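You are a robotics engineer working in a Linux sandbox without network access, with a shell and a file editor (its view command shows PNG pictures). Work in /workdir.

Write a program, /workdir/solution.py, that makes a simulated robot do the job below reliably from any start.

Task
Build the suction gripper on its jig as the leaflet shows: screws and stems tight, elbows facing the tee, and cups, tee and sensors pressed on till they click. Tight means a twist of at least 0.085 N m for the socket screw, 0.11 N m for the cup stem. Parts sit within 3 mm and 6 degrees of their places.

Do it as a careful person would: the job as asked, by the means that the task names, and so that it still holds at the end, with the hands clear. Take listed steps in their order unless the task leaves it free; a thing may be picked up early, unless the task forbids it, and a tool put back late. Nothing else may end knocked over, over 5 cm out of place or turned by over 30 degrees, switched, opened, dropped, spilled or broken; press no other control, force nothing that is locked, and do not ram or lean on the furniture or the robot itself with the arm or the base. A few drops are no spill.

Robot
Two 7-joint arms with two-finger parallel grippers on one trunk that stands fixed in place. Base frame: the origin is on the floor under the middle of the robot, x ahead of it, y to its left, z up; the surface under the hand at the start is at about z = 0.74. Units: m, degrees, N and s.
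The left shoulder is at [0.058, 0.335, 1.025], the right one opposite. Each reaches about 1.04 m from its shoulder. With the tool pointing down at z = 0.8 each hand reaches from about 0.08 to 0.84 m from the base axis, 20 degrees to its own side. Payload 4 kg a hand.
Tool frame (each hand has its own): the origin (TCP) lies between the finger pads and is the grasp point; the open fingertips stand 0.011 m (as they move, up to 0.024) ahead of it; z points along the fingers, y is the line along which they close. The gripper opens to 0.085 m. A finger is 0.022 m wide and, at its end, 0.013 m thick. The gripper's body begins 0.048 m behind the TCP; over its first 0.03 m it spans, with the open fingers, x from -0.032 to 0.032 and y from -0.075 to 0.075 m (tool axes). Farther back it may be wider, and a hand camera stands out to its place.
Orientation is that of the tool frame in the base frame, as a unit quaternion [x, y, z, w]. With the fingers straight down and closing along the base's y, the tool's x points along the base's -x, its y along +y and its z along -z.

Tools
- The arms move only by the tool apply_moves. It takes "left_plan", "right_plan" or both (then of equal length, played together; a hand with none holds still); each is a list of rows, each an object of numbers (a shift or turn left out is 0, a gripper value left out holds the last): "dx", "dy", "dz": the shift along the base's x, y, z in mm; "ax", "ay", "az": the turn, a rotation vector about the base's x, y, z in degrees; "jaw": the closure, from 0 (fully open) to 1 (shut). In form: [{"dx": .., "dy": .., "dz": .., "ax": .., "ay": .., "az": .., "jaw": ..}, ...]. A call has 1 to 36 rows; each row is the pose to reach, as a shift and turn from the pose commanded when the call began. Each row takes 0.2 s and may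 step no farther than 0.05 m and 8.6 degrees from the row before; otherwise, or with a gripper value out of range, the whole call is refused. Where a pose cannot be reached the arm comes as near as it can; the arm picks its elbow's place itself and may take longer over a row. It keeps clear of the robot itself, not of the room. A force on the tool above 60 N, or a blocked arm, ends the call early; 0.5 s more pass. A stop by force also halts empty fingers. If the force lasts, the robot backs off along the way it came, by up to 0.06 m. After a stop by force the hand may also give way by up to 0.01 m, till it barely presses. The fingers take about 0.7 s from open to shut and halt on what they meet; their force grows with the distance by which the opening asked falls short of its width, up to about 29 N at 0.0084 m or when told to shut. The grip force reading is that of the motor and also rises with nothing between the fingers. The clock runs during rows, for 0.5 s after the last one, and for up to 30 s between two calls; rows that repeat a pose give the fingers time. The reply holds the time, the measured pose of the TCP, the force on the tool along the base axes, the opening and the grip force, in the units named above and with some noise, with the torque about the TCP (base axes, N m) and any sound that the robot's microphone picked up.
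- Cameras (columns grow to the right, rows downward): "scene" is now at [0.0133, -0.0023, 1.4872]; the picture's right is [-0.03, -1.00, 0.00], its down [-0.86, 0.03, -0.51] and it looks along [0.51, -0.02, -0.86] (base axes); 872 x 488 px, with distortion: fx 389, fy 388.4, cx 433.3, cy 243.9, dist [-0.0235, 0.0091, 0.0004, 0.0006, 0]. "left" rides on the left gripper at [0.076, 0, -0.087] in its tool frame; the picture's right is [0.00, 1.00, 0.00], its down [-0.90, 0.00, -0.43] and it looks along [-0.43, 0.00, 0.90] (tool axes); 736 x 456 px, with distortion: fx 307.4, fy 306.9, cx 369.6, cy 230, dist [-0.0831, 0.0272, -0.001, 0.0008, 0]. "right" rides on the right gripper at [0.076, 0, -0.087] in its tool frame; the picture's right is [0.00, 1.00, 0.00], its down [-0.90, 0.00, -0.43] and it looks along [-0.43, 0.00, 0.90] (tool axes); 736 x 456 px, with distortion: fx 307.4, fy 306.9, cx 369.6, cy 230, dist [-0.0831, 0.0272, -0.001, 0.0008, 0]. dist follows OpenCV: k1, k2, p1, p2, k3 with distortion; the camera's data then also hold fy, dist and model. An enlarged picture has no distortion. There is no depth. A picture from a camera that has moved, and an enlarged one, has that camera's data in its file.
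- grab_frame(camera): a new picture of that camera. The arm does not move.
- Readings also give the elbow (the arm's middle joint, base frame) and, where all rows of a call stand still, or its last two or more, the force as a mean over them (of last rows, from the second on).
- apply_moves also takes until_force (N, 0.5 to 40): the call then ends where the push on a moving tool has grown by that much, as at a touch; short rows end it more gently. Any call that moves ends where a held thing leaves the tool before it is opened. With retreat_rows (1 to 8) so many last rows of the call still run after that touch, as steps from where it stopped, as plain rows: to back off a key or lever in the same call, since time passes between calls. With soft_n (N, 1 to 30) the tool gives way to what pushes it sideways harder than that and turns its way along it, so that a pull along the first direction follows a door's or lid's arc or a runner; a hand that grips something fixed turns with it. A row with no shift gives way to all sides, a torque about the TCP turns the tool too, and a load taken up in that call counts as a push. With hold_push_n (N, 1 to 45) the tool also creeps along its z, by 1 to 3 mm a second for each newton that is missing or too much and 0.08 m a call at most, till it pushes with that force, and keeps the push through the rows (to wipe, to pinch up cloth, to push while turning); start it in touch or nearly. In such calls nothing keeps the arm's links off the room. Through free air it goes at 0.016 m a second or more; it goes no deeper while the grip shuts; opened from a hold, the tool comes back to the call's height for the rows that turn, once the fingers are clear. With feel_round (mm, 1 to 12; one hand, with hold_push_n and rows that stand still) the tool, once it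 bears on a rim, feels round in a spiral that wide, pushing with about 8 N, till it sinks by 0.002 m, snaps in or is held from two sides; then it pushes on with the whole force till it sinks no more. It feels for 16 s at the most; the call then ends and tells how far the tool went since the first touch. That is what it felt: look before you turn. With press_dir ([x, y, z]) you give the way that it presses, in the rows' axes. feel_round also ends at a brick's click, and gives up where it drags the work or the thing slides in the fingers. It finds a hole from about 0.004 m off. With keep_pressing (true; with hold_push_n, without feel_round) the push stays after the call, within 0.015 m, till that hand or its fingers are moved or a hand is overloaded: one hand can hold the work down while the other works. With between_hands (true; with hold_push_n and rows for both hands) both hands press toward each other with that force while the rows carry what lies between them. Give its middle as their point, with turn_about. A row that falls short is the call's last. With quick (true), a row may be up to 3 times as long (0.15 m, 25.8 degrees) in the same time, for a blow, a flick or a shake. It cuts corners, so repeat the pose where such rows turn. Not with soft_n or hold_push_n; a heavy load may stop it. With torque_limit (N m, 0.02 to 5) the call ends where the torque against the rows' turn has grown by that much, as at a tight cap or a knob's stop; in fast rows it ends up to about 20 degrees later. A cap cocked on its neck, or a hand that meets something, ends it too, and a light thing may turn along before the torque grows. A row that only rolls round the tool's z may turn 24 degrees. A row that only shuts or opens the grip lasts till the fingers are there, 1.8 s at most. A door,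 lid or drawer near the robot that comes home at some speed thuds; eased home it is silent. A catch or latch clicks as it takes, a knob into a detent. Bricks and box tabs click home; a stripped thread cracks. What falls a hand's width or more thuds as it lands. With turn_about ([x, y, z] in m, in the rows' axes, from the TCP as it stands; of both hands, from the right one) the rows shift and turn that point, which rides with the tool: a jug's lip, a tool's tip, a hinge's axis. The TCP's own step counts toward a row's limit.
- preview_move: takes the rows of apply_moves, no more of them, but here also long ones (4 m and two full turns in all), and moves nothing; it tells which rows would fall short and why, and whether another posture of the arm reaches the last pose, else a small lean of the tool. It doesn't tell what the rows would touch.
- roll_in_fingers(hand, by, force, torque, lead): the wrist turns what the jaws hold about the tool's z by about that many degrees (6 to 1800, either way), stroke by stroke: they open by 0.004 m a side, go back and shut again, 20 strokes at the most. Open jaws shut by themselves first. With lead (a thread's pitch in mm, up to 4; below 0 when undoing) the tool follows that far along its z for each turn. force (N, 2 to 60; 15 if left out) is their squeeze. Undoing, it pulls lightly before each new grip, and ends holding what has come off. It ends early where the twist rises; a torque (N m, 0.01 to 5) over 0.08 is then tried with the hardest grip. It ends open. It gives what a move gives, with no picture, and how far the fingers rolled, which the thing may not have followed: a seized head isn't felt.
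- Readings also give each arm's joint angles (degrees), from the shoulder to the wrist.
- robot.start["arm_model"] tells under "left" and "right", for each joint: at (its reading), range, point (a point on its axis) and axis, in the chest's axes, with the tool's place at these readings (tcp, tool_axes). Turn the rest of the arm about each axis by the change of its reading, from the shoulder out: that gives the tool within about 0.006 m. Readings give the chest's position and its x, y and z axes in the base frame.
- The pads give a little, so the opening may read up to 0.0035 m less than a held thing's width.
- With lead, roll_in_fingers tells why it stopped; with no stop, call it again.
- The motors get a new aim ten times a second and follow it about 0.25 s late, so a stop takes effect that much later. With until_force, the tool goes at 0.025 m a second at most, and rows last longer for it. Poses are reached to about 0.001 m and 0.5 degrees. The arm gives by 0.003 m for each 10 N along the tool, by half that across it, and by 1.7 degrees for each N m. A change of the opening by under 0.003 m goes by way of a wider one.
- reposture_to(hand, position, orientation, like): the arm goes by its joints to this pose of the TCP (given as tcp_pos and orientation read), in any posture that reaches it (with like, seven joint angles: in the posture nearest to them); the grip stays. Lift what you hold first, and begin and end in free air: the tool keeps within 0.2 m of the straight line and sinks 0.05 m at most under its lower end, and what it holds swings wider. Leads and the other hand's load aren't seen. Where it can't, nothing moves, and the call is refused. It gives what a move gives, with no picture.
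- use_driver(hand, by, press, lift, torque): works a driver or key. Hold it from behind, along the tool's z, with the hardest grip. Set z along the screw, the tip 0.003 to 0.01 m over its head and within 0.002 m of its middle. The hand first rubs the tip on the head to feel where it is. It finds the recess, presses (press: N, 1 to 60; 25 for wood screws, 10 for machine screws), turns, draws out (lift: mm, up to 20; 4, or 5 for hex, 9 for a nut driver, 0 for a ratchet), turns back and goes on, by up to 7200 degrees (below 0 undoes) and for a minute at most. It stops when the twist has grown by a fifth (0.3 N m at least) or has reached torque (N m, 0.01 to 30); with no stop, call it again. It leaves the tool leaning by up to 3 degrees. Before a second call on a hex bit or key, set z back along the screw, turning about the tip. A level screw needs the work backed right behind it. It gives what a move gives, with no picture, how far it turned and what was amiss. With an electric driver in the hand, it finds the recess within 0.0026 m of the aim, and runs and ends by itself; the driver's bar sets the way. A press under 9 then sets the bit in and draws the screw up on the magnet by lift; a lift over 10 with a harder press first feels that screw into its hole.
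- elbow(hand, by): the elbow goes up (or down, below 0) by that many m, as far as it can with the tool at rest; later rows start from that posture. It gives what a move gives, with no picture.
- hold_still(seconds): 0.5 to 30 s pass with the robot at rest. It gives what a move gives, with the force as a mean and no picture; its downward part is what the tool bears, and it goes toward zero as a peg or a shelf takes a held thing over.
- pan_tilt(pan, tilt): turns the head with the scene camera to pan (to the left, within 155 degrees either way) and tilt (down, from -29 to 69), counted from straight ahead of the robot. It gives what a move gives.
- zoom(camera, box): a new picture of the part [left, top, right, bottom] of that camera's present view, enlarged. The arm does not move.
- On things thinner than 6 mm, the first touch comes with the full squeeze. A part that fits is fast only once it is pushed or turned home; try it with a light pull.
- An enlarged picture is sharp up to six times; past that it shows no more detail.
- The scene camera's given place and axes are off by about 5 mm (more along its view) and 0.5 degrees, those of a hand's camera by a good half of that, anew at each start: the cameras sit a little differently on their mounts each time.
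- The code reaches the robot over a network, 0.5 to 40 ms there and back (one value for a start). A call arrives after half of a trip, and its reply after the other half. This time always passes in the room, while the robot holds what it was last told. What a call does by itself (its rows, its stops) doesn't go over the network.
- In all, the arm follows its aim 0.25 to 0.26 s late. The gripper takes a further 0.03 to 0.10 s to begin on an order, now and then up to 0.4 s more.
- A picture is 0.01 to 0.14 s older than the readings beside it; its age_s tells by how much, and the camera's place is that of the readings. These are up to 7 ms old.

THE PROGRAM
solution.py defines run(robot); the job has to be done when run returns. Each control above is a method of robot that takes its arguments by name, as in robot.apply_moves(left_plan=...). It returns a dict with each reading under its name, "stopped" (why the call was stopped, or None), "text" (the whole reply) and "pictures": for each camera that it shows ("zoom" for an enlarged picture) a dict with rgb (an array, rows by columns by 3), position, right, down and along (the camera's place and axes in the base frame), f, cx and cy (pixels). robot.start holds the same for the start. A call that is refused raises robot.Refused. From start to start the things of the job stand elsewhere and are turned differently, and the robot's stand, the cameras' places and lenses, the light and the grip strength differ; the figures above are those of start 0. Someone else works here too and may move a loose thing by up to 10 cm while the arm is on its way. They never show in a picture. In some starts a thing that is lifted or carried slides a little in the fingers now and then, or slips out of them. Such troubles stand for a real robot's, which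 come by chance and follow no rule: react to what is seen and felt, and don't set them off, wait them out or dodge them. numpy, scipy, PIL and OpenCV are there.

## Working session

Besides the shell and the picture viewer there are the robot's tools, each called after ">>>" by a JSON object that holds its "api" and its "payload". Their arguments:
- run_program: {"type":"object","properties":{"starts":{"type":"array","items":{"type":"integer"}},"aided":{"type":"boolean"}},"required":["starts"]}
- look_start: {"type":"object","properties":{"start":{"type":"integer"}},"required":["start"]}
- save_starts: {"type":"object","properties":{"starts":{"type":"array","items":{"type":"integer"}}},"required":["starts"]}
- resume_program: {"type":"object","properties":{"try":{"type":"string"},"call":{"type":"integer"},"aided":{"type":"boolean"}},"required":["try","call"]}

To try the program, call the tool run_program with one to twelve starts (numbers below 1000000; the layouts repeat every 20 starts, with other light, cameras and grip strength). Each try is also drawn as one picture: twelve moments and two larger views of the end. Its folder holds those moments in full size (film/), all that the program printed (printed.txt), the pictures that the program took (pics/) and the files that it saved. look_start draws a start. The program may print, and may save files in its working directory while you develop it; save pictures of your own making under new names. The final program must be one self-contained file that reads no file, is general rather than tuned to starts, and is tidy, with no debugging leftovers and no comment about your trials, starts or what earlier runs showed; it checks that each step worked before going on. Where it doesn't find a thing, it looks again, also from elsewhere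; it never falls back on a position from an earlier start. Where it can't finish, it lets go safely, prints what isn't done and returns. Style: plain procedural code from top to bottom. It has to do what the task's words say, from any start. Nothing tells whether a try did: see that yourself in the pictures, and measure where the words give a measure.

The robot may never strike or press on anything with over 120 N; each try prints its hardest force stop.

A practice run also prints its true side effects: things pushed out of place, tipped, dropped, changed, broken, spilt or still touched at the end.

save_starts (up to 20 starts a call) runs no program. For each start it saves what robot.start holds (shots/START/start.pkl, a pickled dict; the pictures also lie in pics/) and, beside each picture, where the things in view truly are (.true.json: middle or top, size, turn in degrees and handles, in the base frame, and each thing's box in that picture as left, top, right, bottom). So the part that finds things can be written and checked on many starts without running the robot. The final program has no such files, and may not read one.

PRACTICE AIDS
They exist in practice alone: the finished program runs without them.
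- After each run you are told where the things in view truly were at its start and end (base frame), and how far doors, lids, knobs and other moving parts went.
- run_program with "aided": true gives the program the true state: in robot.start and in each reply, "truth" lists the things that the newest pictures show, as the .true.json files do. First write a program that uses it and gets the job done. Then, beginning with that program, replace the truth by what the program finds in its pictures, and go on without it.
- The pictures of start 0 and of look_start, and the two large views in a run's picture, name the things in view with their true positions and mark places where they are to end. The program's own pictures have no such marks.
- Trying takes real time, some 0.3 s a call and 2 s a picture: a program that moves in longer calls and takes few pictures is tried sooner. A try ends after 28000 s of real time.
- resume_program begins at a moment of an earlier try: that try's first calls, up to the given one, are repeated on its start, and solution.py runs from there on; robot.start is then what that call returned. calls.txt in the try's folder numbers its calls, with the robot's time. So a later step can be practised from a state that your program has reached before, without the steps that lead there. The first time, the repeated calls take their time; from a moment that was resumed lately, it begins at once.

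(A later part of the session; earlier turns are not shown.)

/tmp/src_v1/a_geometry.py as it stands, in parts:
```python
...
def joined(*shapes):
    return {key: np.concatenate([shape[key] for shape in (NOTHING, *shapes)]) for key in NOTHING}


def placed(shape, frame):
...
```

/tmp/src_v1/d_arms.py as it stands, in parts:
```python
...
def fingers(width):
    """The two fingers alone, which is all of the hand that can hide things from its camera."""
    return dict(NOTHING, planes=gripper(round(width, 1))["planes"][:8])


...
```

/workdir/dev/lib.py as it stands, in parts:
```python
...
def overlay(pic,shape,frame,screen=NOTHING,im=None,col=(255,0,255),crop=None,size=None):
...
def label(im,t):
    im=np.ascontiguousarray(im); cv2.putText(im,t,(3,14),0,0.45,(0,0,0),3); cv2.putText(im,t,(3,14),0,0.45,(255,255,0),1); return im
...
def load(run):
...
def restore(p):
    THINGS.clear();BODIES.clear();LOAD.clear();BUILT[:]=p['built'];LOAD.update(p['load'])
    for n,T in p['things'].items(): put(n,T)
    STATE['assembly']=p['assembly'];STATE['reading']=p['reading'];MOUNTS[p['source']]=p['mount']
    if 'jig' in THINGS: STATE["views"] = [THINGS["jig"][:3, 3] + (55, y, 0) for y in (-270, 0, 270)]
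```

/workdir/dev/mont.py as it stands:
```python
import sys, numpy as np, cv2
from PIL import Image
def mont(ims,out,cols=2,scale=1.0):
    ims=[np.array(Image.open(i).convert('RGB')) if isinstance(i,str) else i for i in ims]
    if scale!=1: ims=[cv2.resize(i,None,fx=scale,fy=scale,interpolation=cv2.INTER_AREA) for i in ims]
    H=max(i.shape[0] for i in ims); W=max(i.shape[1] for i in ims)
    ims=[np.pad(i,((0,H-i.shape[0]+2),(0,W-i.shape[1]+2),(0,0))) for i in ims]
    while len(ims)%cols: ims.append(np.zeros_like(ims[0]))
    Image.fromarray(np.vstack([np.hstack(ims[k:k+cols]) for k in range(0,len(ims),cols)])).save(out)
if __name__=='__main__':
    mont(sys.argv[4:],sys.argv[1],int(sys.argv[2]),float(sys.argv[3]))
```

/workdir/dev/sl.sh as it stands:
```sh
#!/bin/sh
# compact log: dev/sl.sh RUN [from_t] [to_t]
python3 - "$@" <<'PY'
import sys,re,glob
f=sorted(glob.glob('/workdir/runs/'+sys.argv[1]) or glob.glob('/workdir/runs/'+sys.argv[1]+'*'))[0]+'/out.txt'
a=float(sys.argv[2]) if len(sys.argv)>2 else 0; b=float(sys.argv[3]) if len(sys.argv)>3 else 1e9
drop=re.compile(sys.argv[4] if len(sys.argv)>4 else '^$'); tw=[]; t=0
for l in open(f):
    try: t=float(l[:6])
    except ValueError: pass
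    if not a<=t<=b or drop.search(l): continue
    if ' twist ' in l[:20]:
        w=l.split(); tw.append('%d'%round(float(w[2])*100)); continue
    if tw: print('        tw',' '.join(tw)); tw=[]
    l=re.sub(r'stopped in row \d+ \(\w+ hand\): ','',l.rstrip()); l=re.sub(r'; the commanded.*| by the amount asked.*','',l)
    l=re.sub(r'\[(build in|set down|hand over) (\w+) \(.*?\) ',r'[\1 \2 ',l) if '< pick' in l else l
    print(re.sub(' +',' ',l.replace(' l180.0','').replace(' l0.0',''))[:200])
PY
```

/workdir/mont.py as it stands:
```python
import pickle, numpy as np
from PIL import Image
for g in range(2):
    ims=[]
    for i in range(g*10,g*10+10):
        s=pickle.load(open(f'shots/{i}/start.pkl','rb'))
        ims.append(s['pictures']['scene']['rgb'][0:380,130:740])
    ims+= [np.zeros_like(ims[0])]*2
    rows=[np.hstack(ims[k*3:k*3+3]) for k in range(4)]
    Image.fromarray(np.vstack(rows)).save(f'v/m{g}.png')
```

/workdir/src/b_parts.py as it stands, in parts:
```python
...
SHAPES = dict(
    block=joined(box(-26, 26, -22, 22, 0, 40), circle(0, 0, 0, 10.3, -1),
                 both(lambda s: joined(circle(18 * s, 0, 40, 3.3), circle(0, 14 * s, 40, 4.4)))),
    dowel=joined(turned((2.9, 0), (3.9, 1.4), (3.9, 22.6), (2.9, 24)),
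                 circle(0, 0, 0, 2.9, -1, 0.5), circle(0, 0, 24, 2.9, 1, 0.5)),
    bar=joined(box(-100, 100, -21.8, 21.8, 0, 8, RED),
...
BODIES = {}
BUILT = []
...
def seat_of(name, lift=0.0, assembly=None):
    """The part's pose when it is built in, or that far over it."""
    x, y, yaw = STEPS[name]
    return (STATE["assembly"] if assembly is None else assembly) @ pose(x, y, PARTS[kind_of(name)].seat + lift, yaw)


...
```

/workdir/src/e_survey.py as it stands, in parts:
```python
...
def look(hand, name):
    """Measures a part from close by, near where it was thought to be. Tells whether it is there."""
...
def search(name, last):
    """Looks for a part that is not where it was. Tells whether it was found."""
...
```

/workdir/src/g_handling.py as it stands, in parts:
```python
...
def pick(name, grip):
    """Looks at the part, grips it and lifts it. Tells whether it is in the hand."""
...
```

```bash
cd /workdir && dev/sl.sh 021_start1 925 1047 'choose|carry|push_down|!|measure_load|sight_assembly .*\(|inspect' | cut -c1-150 | tr '\n' ';' | sed 's/[0-9.]* fit //g'; cat > dev/t2.py <<'EOF'
exec(open('/workdir/dev/lib.py').read())
P=load('021_start1')
ims=[]
for i in (67,69,70,71,74,75,76,77):
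    p=P[i]; restore(p); name='sensor 1' if i<73 else 'sensor 2'
    sh=joined(*(BODIES[n] for n in BUILT)); own=placed(fingers(p['opening']),p['tool'])
    im=overlay(p,sh,np.eye(4),own)
    im=overlay(p,SHAPES['sensor'],seat_of(name),own,im=im,col=(0,255,0))
    ims.append(label(im[20:400,120:616],'%d'%i))
mont(ims,'v/a.png',3)
EOF
python3 dev/t2.py
```

```text
 925.6 < pick sensor 1 [build in left 11.90 14] = True; 925.6 > insert #429; sight_assembly [pic67] share 0.20; 931.3 < sight_assembly pic67 sensor 1 . = None; sight_assembly [pic68] share 0.63; 945.9 < press_till_click left = True; 945.9 < insert = True; sight_assembly [pic69] share 0.49; match seen_on_assembly 0.24; seen_on_assembly [pic69] share 0.15; 948.6 < seen_on_assembly pic69 sensor 1 = None seat (455.6 -185.8 822.0 y85.5) TRUE [2.4, -0.2, 1.5] y-26.0 t2; sight_assembly [pic70] share 0.51; match seen_on_assembly 0.41; seen_on_assembly [pic70] share 0.51; 961.6 < seen_on_assembly pic70 sensor 1 = (455.6 -186.3 825.3 y87.0 l0.4) seat (455.6 -186.7 822.0 y87.1) TRUE [2.4, 0.7, 1.5] y-26.0 t2; sight_assembly [pic71] share 0.59; match seen_on_assembly 0.49; seen_on_assembly [pic71] share 0.53; 973.2 < seen_on_assembly pic71 sensor 1 = (459.0 -186.4 823.4 y89.1 l0.3) seat (459.1 -186.7 822.0 y88.9) TRUE [-1.1, 0.7, 1.5] y-26.0 t2; 973.2 < build_in = True 3s; 973.2 > build_in #453 sensor 2; match look 0.80; look [pic72] share 0.99; 997.0 < look left sensor 2 = True (529.0 188.8 747.0 y6.3) TRUE [-1.0, 0.2, -0.5] y-86.0 t0;1002.5 < pick sensor 2 [build in left 11.90 14] = True;1002.5 > insert #463;sight_assembly [pic73] share 0.53;1014.9 < press_till_click left = True;1014.9 < insert = True;sight_assembly [pic74] share 0.54;match seen_on_assembly 0.10;seen_on_assembly [pic74] share 0.17;1017.1 < seen_on_assembly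 pic74 sensor 2 = None seat (459.6 -12.7 822.0 y92.0) TRUE [2.4, -1.3, 1.5] y-169.0 t2;sight_assembly [pic75] share 0.39;match seen_on_assembly 0.23;seen_on_assembly [pic75] share 0.12;1025.9 < seen_on_assembly pic75 sensor 2 = None seat (459.5 -12.8 822.0 y91.7) TRUE [2.5, -1.2, 1.5] y-169.0 t2;sight_assembly [pic76] share 0.62;match seen_on_assembly 0.42;seen_on_assembly [pic76] share 0.43;1037.3 < seen_on_assembly pic76 sensor 2 = None seat (461.7 -12.8 822.0 y88.4) TRUE [0.3, -1.2, 1.5] y-169.0 t2;sight_assembly [pic77] share 0.56;match seen_on_assembly 0.37;seen_on_assembly [pic77] share 0.27;1046.4 < seen_on_assembly pic77 sensor 2 = None seat (461.7 -13.7 822.0 y89.0) TRUE [0.3, -0.3, 1.5] y-169.0 t2;1046.4 > search #485 sensor 2 [462.2, -10.9, 760.0];
```

View /workdir/v/a.png

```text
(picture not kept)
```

```bash
cd /workdir && dev/sl.sh 021_start3 20 760 '  fit |choose_grip.*build in|< carry.*True|< pick.*True|< build_in|< inspect|< insert = True|push_down|sight_assembly.*\(|> insert|< look.*True|run_down|is_fast|seen_on|start_thread|measure_load|hold_push_n.: 4|force$|< tighten = True|> tighten|press_till' | cut -c1-170 | head -70
```

```text
 72.4 ! #35 right (510.3 49.8 826.1 y89.8 l179.9) F [0.9, -0.2, -2.0] op 44.10 force
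 74.3 > build_in #38 dowel 1
 106.9 > build_in #55 dowel 2
 120.8 ! #65 left (500.8 74.7 869.5 y-33.5 l179.8) F [-0.7, -1.6, 0.1] op 0.00 the held thing left the tool one
 120.8 < carry (496.2 50.9 869.9 y-28.9) = False
 120.8 < insert = False
 132.9 > search #72 dowel 2 [501.1, 74.4, 760.0]
 148.6 sightings [pic20] 0.68 (391.3 76.4 743.9 y-63.4 l90.0) 0.58 (491.7 71.0 758.9 y-4.8 l90.0) 0.58 (514.1 -35.6 758.9 y0.0 l90.0)
 148.6 > examine #76 dowel 2 [401.1, 69.4, 743.9]
 177.5 sightings [pic21] 0.39 (397.8 88.9 743.9 y-108.4 l90.0) 0.28 (425.9 86.0 743.9 y-116.6 l90.0) 0.28 (417.5 73.9 743.9 y-71.6 l90.0)
 177.5 sightings [pic22] 0.39 (419.1 87.8 743.9 y-174.9 l90.0) 0.38 (399.8 73.2 740.0 y0.0) 0.34 (407.9 72.9 743.9 y7.1 l90.0)
 177.5 < examine = False
 177.5 > examine #84 dowel 2 [503.6, 69.4, 758.9]
 194.5 sightings [pic23] 0.65 (487.8 73.2 825.9 y0.0 l90.0) 0.58 (529.3 73.9 825.9 y-175.9 l90.0) 0.43 (487.9 68.5 758.9 y-4.8 l90.0)
 194.5 sightings [pic24] 0.46 (530.5 73.9 825.9 y-175.9 l90.0) 0.43 (507.6 63.9 825.9 y-63.4 l90.0) 0.37 (510.8 71.4 825.9 y-112.6 l90.0)
 194.5 < examine = False 2s
 194.5 > examine #92 dowel 2 [526.1, -35.6, 758.9]
 222.5 sightings [pic25] 0.38 (516.2 -45.0 758.9 y135.0 l90.0) 0.36 (506.2 -45.0 758.9 y135.0 l90.0) 0.36 (536.2 -45.0 758.9 y135.0 l90.0)
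 222.5 sightings [pic26] 0.47 (496.6 -39.3 758.9 y0.0 l90.0) 0.46 (506.6 -39.3 758.9 y0.0 l90.0) 0.45 (519.1 -39.3 758.9 y0.0 l90.0)
 222.5 < examine = False
 230.8 sightings [pic27 pic28 pic29] 0.42 (520.3 157.4 743.9 y123.7 l90.0) 0.31 (586.9 28.9 743.9 y-18.4 l90.0) 0.29 (511.9 -165.0 743.9 y135.0 l90.0)
 230.8 > examine #106 dowel 2 [513.1, 167.0, 743.9]
 244.8 sightings [pic30] 0.79 (519.0 154.7 743.9 y116.6 l90.0) 0.45 (515.7 143.8 743.9 y135.0 l90.0) 0.35 (504.4 143.8 743.9 y135.0 l90.0)
 244.8 sightings [pic31] 0.75 (509.0 177.8 743.9 y-45.0 l90.0) 0.32 (542.4 170.4 743.9 y-174.9 l90.0) 0.29 (518.1 152.0 740.0 y0.0)
 244.8 < examine = True (508.9 177.7 743.9 y117.1 l90.0) TRUE [-0.3, -0.9, 0.1] y-157.0 t90
 244.8 < search = True 15s
 244.8 < choose_grip dowel 2 = [hand over left (508.7 178.1 765.3 y-63.6) 7.80 14]
 257.0 > hand_over #122
 283.0 < hand_over = True
 293.6 > build_in #138 bar
 323.6 ! #152 left (510.3 49.6 856.7 y-89.1 l179.8) F [-0.6, 0.6, -1.8] op 43.90 force
 330.9 ! #157 left (511.3 50.3 846.9 y-88.5 l179.7) F [-0.8, -0.3, -0.2] op 43.90 force
 334.7 > build_in #161 screw 1
 362.6 ! #174 left (511.0 31.8 862.6 y75.9 l179.4) F [-2.4, -0.1, 0.4] op 8.80 force
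 453.6 ! #203 left (513.3 27.7 854.6 y-65.5 l179.3) F [-0.8, -0.3, -0.1] op 9.00 the torque grew
        tw 5 7 10 13 11 12 12
 460.7 > search #213 screw 1 [509.8, 32.2, 760.0]
 466.0 sightings [pic42] 0.44 (590.3 0.2 742.8 y107.8 l82.0) 0.28 (522.8 40.4 832.8 y-144.3 l82.0) 0.23 (484.9 137.2 757.8 y0.0 l82.0)
 480.0 sightings [pic43 pic44 pic45] 0.27 (518.1 -23.0 755.0 y0.0) 0.27 (525.4 32.8 832.8 y-175.1 l82.0) 0.26 (511.0 81.9 757.8 y15.4 l82.0)
 480.0 > examine #222 screw 1 [518.1, -23.0, 765.0]
 501.8 sightings [pic46]
 501.8 sightings [pic47] 0.19 (509.6 -22.7 757.8 y77.0 l82.0)
 501.8 < examine = False 3s
 501.8 > examine #229 screw 1 [515.6, 32.0, 834.2]
 526.7 sightings [pic48] 0.40 (500.6 32.0 830.0 y0.0) 0.37 (524.1 28.9 832.8 y169.5 l82.0) 0.25 (504.3 36.6 757.8 y-75.0 l82.0)
 526.7 sightings [pic49] 0.39 (510.6 46.9 832.8 y-90.4 l82.0) 0.34 (510.6 22.0 830.0 y0.0)
 526.7 < examine = False 3s
 526.7 > examine #238 screw 1 [520.6, 84.5, 759.2]
 548.3 sightings [pic50] 0.32 (506.9 78.2 757.8 y0.0 l82.0) 0.23 (504.3 90.3 757.8 y-75.0 l82.0)
 548.3 sightings [pic51]
 548.3 < examine = False
 548.3 sightings [pic43 pic44 pic45] 0.51 (477.1 344.4 757.8 y30.8 l82.0) 0.42 (453.5 -43.8 742.8 y123.3 l82.0) 0.39 (515.7 -0.5 757.8 y0.0 l82.0)
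 548.3 > examine #246 screw 1 [485.6, 349.5, 759.2]
 578.5 sightings [pic52] 0.53 (506.1 357.9 757.8 y-159.7 l82.0) 0.48 (484.3 352.0 755.0 y0.0)
 578.5 sightings [pic53] 0.61 (490.6 347.0 755.0 y0.0) 0.41 (499.4 366.7 757.8 y-121.2 l82.0) 0.20 (475.6 360.5 757.8 y-28.8 l82.0)
 578.5 < examine = False
 578.5 > examine #254 screw 1 [448.1, -35.5, 744.2]
 598.0 sightings [pic54] 0.19 (464.1 -43.6 757.8 y169.5 l82.0)
 598.0 sightings [pic55]
 598.0 < examine = False
 598.0 > examine #263 screw 1 [525.6, -0.5, 759.2]
 622.6 sightings [pic56] 0.18 (514.7 5.8 757.8 y92.4 l82.0)
 622.6 sightings [pic57]
 622.6 < examine = False
 640.6 sightings [pic58] 0.50 (513.5 -141.3 742.8 y123.3 l82.0) 0.41 (533.1 19.5 775.0 y180.0) 0.39 (535.6 42.0 775.0 y180.0)
 640.6 > examine #277 screw 1 [508.1, -133.0, 744.2]
 658.3 sightings [pic59] 0.29 (514.6 -140.5 742.8 y131.0 l82.0) 0.16 (504.0 -123.4 742.8 y-167.4 l82.0)
 658.3 sightings [pic60] 0.27 (503.1 -124.5 742.8 y-59.6 l82.0) 0.18 (513.0 -136.4 742.8 y-67.3 l82.0) 0.15 (506.1 -132.4 742.8 y107.8 l82.0)
 658.3 < examine = False
 658.3 > examine #285 screw 1 [533.1, 19.5, 765.0]
```

```bash
cd /workdir && dev/sl.sh 021_start3 310 461 'choose|carry|!|inspect' | cut -c1-150 | tr '\n' ';' | sed 's/[0-9.]* fit //g'; cat > dev/t2.py <<'EOF'
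exec(open('/workdir/dev/lib.py').read())
P=load('021_start3')
ims=[]
for i in (36,38,39,40,41,20):
    p=P[i]; restore(p); name='screw 1'
    sh=joined(*(BODIES[n] for n in BUILT)); own=placed(fingers(p['opening']),p['tool'])
    im=overlay(p,sh,np.eye(4),own) if i!=20 else p['rgb']
    if i not in(36,20): im=overlay(p,SHAPES['screw'],seat_of(name),own,im=im,col=(0,255,0))
    ims.append(label(im,'%d'%i))
mont(ims,'v/a.png',2)
EOF
python3 dev/t2.py
```

```text
 match look 0.77; look [pic35] share 0.77; 311.5 < look left bar = True (679.2 38.4 756.0 y90.8) TRUE [-0.2, -0.4, 0.0] y-89.0 t0; 317.5 < pick bar [build in left 43.60 14] = True; 317.5 > insert #148; measure_load [pic36] share 0.73; 320.8 < measure_load pic36 = None (-0.6 0.0 23.5 y-179.9 l179.9) prior (-0.3 0.0 23.2 y-180.0) TRUE [-0.3, -0.4, -0.1] y-89.0 t0; sight_assembly [pic36] share 0.95; 320.8 < sight_assembly pic36 bar . = (511.1 50.4 739.9 y91.1); 323.6 < push_down 17 5 = None foot (510.2 50.2 833.2 y90.8 l0.2); measure_load [pic37] share 0.71; 325.9 < measure_load pic37 = None (-0.7 0.0 23.5 y-179.9) prior (-0.3 0.0 23.2 y-180.0) TRUE [-0.1, -0.2, 0.5] y-89.0 t0; sight_assembly [pic37] share 0.90; 325.9 < sight_assembly pic37 bar . = (511.1 51.6 739.9 y91.1); 330.9 < push_down 17 5 = None foot (511.4 51.0 823.4 y91.4 l0.3); 332.0 < push_down 3.55 8 = None foot (511.4 50.9 822.4 y91.4); 332.0 < insert = True; sight_assembly [pic38] share 0.89; 334.7 < sight_assembly pic38 bar . = (511.3 50.8 740.1 y91.1); match seen_on_assembly 0.74; seen_on_assembly [pic38] share 0.79; 334.7 < seen_on_assembly pic38 bar = (511.4 51.1 822.9 y91.2 l0.1) seat (511.3 50.8 822.0 y91.1) TRUE [-0.3, 0.2, 0.0] y-89.0 t0; 334.7 < build_in = True; 334.7 > build_in #161 screw 1; match look 0.77; look [pic39] share 0.97; 349.3 < look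 left screw 1 = True (488.5 299.0 745.0 y-2.1) TRUE [-0.5, -0.0, 0.0] y-92.0 t0; 354.6 < pick screw 1 [build in left 9.60 14] = True; 354.6 > insert #170; measure_load [pic40] share 0.40; measure_load [pic40] share 0.33; 358.7 < measure_load pic40 = None (0.4 0.0 38.8 y135.0) prior (0.0 0.0 38.7 y135.0) TRUE [0.4, -0.5, 0.4] y-148.0 t2; sight_assembly [pic40] share 0.74; 358.7 < sight_assembly pic40 screw 1 . = (511.3 51.7 740.0 y91.1); 362.6 < push_down 19 5 = None foot (510.8 31.9 823.8 y-59.1 l0.6); 377.4 < is_fast left = True; 377.4 < start_thread left = True; 377.4 < insert = True; 377.4 > run_down #181 left screw 1; 448.0 < run_down = None; 448.0 > tighten #198 left screw 1;        tw 5 7 10 13 11 12 12; 458.8 < tighten = True; sight_assembly [pic41] share 0.82; 460.7 < sight_assembly pic41 screw 1 . = (511.1 50.6 740.0 y88.5); match seen_on_assembly 0.52; seen_on_assembly [pic41] share 0.35; 460.7 < seen_on_assembly pic41 screw 1 = None seat (510.6 32.6 816.0 y88.5) TRUE [-0.6, -0.6, 0.0] y18.0 t0; 460.7 > search #213 screw 1 [509.8, 32.2, 760.0];
```

View /workdir/v/a.png

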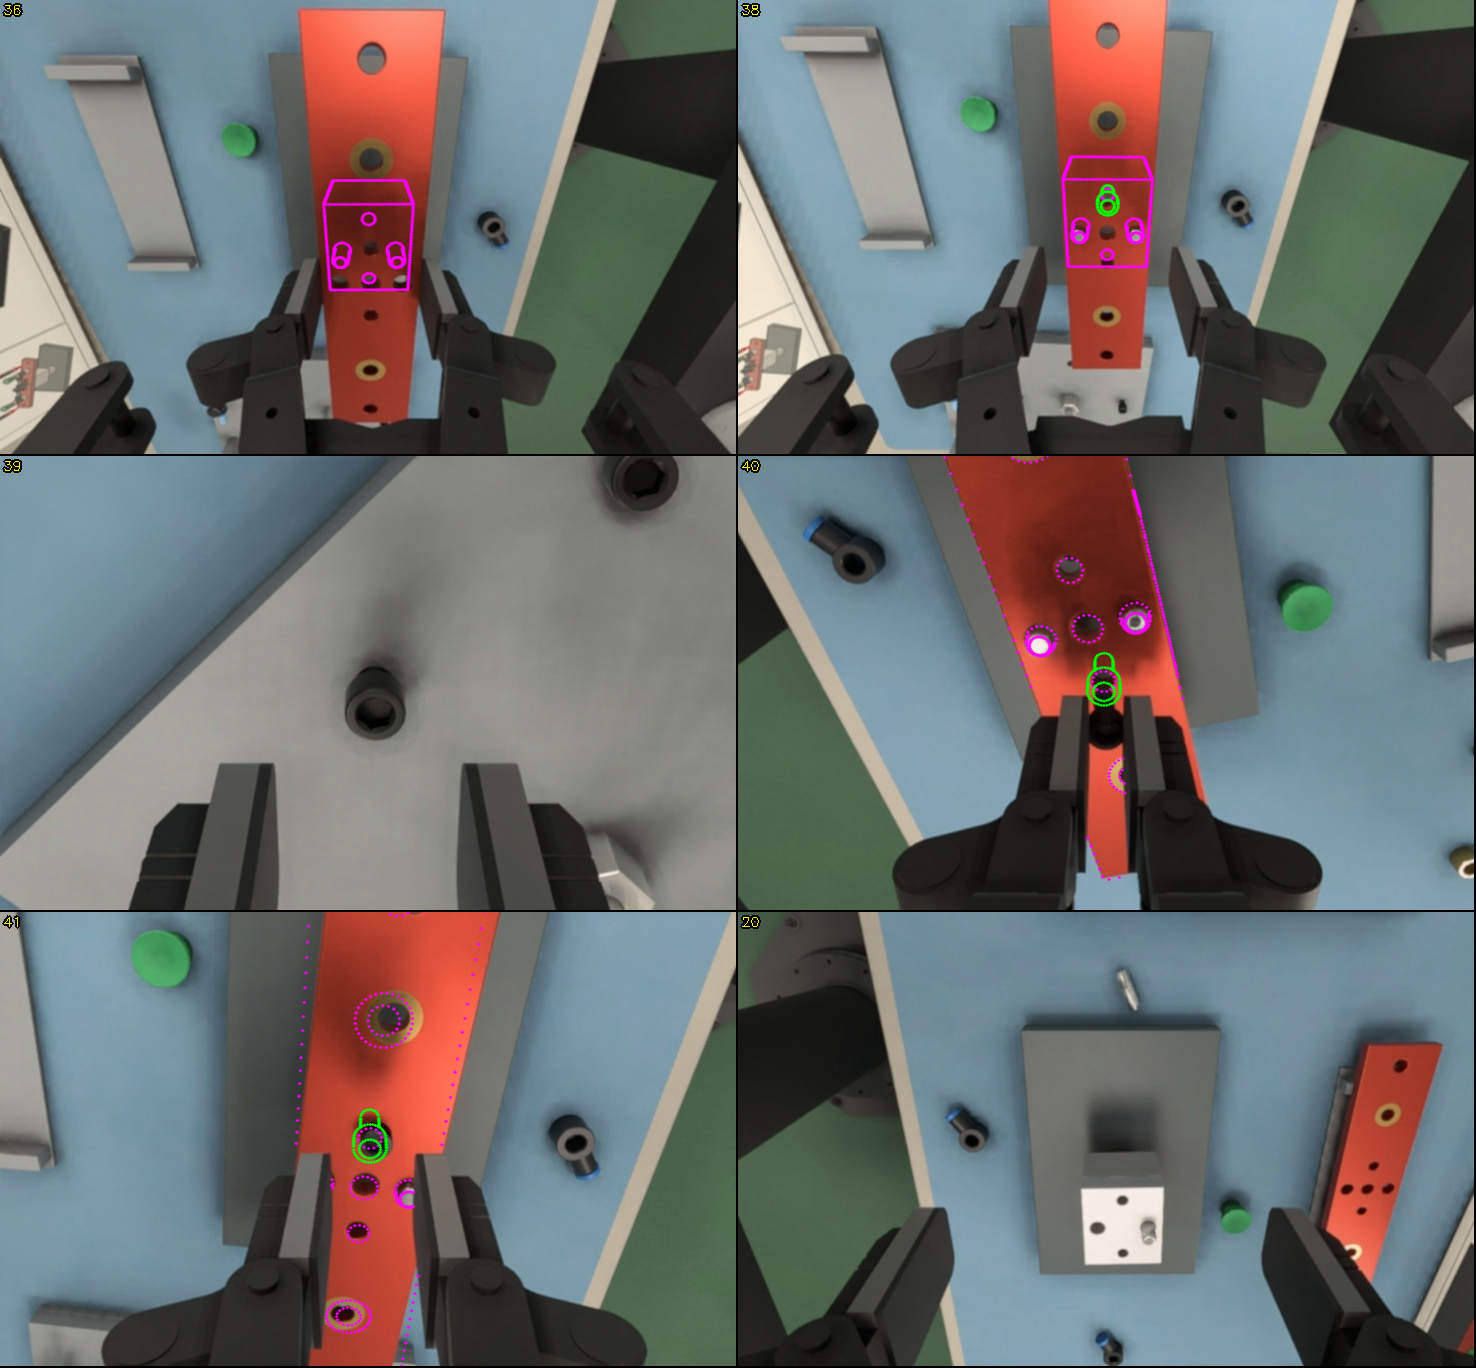

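```bash
cd /workdir && cat > dev/ev.py <<'EOF'
# per-run evaluation from the aided log
import sys,re,glob
for run in sorted(glob.glob('/workdir/runs/'+sys.argv[1]+'*'),key=lambda r:int(r.split('start')[-1])):
    L=open(run+'/out.txt').read().splitlines(); out=[]; name=None; y0=None; t0=0; ev=[]
    def flush(t):
        if name: out.append('%s:%d%s'%(name.replace(' ','')[:2]+name[-1]*name[-1].isdigit(),t-t0,'['+','.join(ev)+']' if ev else ''))
    t=0
    for l in L:
        try: t=float(l[:6])
        except ValueError: pass
        m=re.search(r'> build_in #\d+ (.*)',l)
        if m: flush(t); name=m.group(1).strip(); t0=t; ev=[]; n=0
        if '< askew' in l and name: flush(t); name=None
        m=re.search(r'< askew (.*) = (\S+)',l)
        if m: out.append('ask %s=%s'%(m.group(1)[:2],m.group(2)))
        if '< measure_load' in l:
            n+=1; m=re.search(r'TRUE .* y(\S+) t',l); y0=float(m.group(1)) if m else None
        if '< insert' in l:
            if n>1: ev.append('%dtries'%n)
            if 'False' in l: ev.append('insF')
            n=0
        for k,v in (('left the tool','LEFT'),('< look.*False','lookF'),('> search','search'),('< examine = False','exF'),('> hand_over','ho'),('< hand_over = False','hoF'),('> set_down','sd'),('tighten = False','TIGHTF'),('choose_grip.*= None','gripNone'),('feel_round','feel'),('start_thread.*False','threadF'),('till_click.*False','clickF'),('seen_on_assembly.*= None','unseen'),('sight_assembly.*= None','noasm'),('thud','thud'),('crack','CRACK'),('blocked|60 N','BLOCK'),('< pick.*False','pickF')):
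            if re.search(k,l):
                m=re.match(v+r'(\d*)$',ev[-1]) if ev else None
                if m: ev[-1]=v+str(int(m.group(1) or 1)+1)
                else: ev.append(v)
        m=re.search(r'< seen_on_assembly \S+ (screw|stem) .*TRUE .* y(\S+) t',l)
        if m and y0 is not None: ev.append('%d°'%((y0-float(m.group(2))+(180 if m.group(1)=='stem' else 0))%360-(180 if m.group(1)=='stem' else 0))); y0=None
    flush(t)
    print(run.split('/')[-1],'%ds'%t,' '.join(out),'|',open(run+'/printed.txt').read().strip().splitlines()[-1][:200])
EOF
python3 dev/ev.py 021 | cut -c1-900; cat > dev/t2.py <<'EOF'
exec(open('/workdir/dev/lib.py').read())
for r in ('021_start1','021_start2'):
  P=load(r); seen=set()
  for p in P[:92]:
    for t in p['truth'] or []:
        if t['name'].endswith(('tee','sensor','cup')) and (t['centre'][2]>.8 or 'tee' in t['name']):
            k=(t['name'],tuple(t['centre']),t['tilt'])
            if k not in seen: seen.add(k); print(r,p['n'],t['name'],t['centre'],t['size'],t['yaw'],t['tilt'],t.get('foot_top_z'))
EOF
python3 dev/t2.py
```

```text
021_start1 1893s bl:54 do1:32 do2:21 ba:22 sc1:121[210°] sc2:125[2tries,205°] st1:90[-8°] st2:88[-9°] el1:79[lookF,pickF,search] el2:72[search] sp1:40 sp2:38 cu1:22 cu2:23 te:44 se1:61[noasm,2tries,unseen] se2:920[unseen4,search,exF9,search,exF9] | RuntimeError: dev time cap
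021_start2 1216s bl:55 do1:36 do2:22 ba:33[3tries] sc1:175[2tries,202°] sc2:120[LEFT,205°] st1:90[-8°] st2:84[-8°] el1:84[sd] el2:33 sp1:25 sp2:24 cu1:138[lookF,pickF,search,sd] cu2:93[lookF,pickF,search,exF] te:33 se1:62[noasm,unseen2] se2:50[2tries] ask ba=-1.60 ask ba=0.24 ask el=0.83 ask el=1.52 | The gripper is built.
021_start3 1897s bl:55 do1:32 do2:186[LEFT,insF,unseen2,search,exF3,ho] ba:41[2tries] sc1:1563[unseen,194°,search,exF15,search,exF3,lookF,pickF,search,exF,sd,LEFT,exF,search,exF18,search,exF] | RuntimeError: dev time cap
021_start1 58 suction cup [0.458, -0.153, 0.892] [0.022, 0.021, 0.018] 90.0 2 [0.883, 0.902]
021_start1 59 suction cup [0.458, -0.155, 0.874] [0.022, 0.021, 0.018] 90.0 0 [0.865, 0.883]
021_start1 61 suction cup [0.462, -0.044, 0.891] [0.022, 0.021, 0.018] -170.0 3 [0.882, 0.901]
021_start1 62 suction cup [0.461, -0.045, 0.874] [0.022, 0.021, 0.018] -170.0 0 [0.865, 0.883]
021_start1 67 suction cup [0.459, -0.155, 0.874] [0.022, 0.021, 0.018] 91.0 0 [0.865, 0.883]
021_start1 67 plate sensor [0.458, -0.186, 0.856] [0.012, 0.012, 0.053] -25.0 1 [0.83, 0.883]
021_start1 68 plate sensor [0.457, -0.186, 0.86] [0.012, 0.012, 0.053] -26.0 2 [0.834, 0.887]
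021_start1 69 plate sensor [0.458, -0.186, 0.85] [0.012, 0.012, 0.053] -26.0 2 [0.823, 0.876]
021_start1 73 plate sensor [0.462, -0.012, 0.866] [0.012, 0.012, 0.053] -169.0 1 [0.84, 0.893]
021_start1 74 plate sensor [0.462, -0.014, 0.85] [0.012, 0.012, 0.053] -169.0 2 [0.823, 0.877]
021_start2 61 suction cup [0.41, -0.055, 0.89] [0.022, 0.021, 0.018] 134.0 1 [0.881, 0.9]
021_start2 62 suction cup [0.41, -0.056, 0.874] [0.022, 0.021, 0.018] 135.0 0 [0.865, 0.883]
021_start2 73 suction cup [0.41, 0.055, 0.894] [0.022, 0.021, 0.018] -118.0 1 [0.885, 0.903]
021_start2 74 suction cup [0.41, 0.054, 0.874] [0.022, 0.021, 0.018] -118.0 0 [0.865, 0.883]
021_start2 77 suction cup [0.41, 0.055, 0.874] [0.022, 0.021, 0.018] -118.0 0 [0.865, 0.883]
021_start2 77 suction cup [0.41, -0.055, 0.874] [0.022, 0.021, 0.018] 134.0 0 [0.865, 0.883]
021_start2 79 plate sensor [0.41, -0.087, 0.865] [0.012, 0.012, 0.053] -166.0 0 [0.839, 0.892]
021_start2 80 suction cup [0.409, 0.055, 0.874] [0.022, 0.021, 0.018] -117.0 0 [0.865, 0.883]
021_start2 80 plate sensor [0.411, -0.086, 0.85] [0.012, 0.012, 0.053] -166.0 2 [0.823, 0.876]
021_start2 85 plate sensor [0.41, 0.089, 0.865] [0.012, 0.012, 0.053] -180.0 0 [0.839, 0.892]
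021_start2 86 suction cup [0.411, 0.054, 0.874] [0.022, 0.021, 0.018] -119.0 0 [0.865, 0.883]
021_start2 86 suction cup [0.408, -0.056, 0.874] [0.022, 0.021, 0.018] 132.0 0 [0.865, 0.883]
021_start2 86 plate sensor [0.409, 0.086, 0.865] [0.012, 0.012, 0.053] 179.0 2 [0.838, 0.892]
021_start2 86 plate sensor [0.407, -0.087, 0.85] [0.012, 0.012, 0.053] -169.0 2 [0.823, 0.876]
021_start2 87 suction cup [0.411, 0.055, 0.874] [0.022, 0.021, 0.018] -119.0 0 [0.865, 0.883]
021_start2 87 suction cup [0.408, -0.055, 0.874] [0.022, 0.021, 0.018] 133.0 0 [0.865, 0.883]
021_start2 87 plate sensor [0.412, 0.085, 0.85] [0.012, 0.012, 0.053] 177.0 3 [0.823, 0.877]
021_start2 89 plate sensor [0.41, 0.085, 0.85] [0.012, 0.012, 0.053] 178.0 3 [0.823, 0.877]
021_start2 89 plate sensor [0.41, -0.087, 0.85] [0.012, 0.012, 0.053] -167.0 2 [0.823, 0.876]
```

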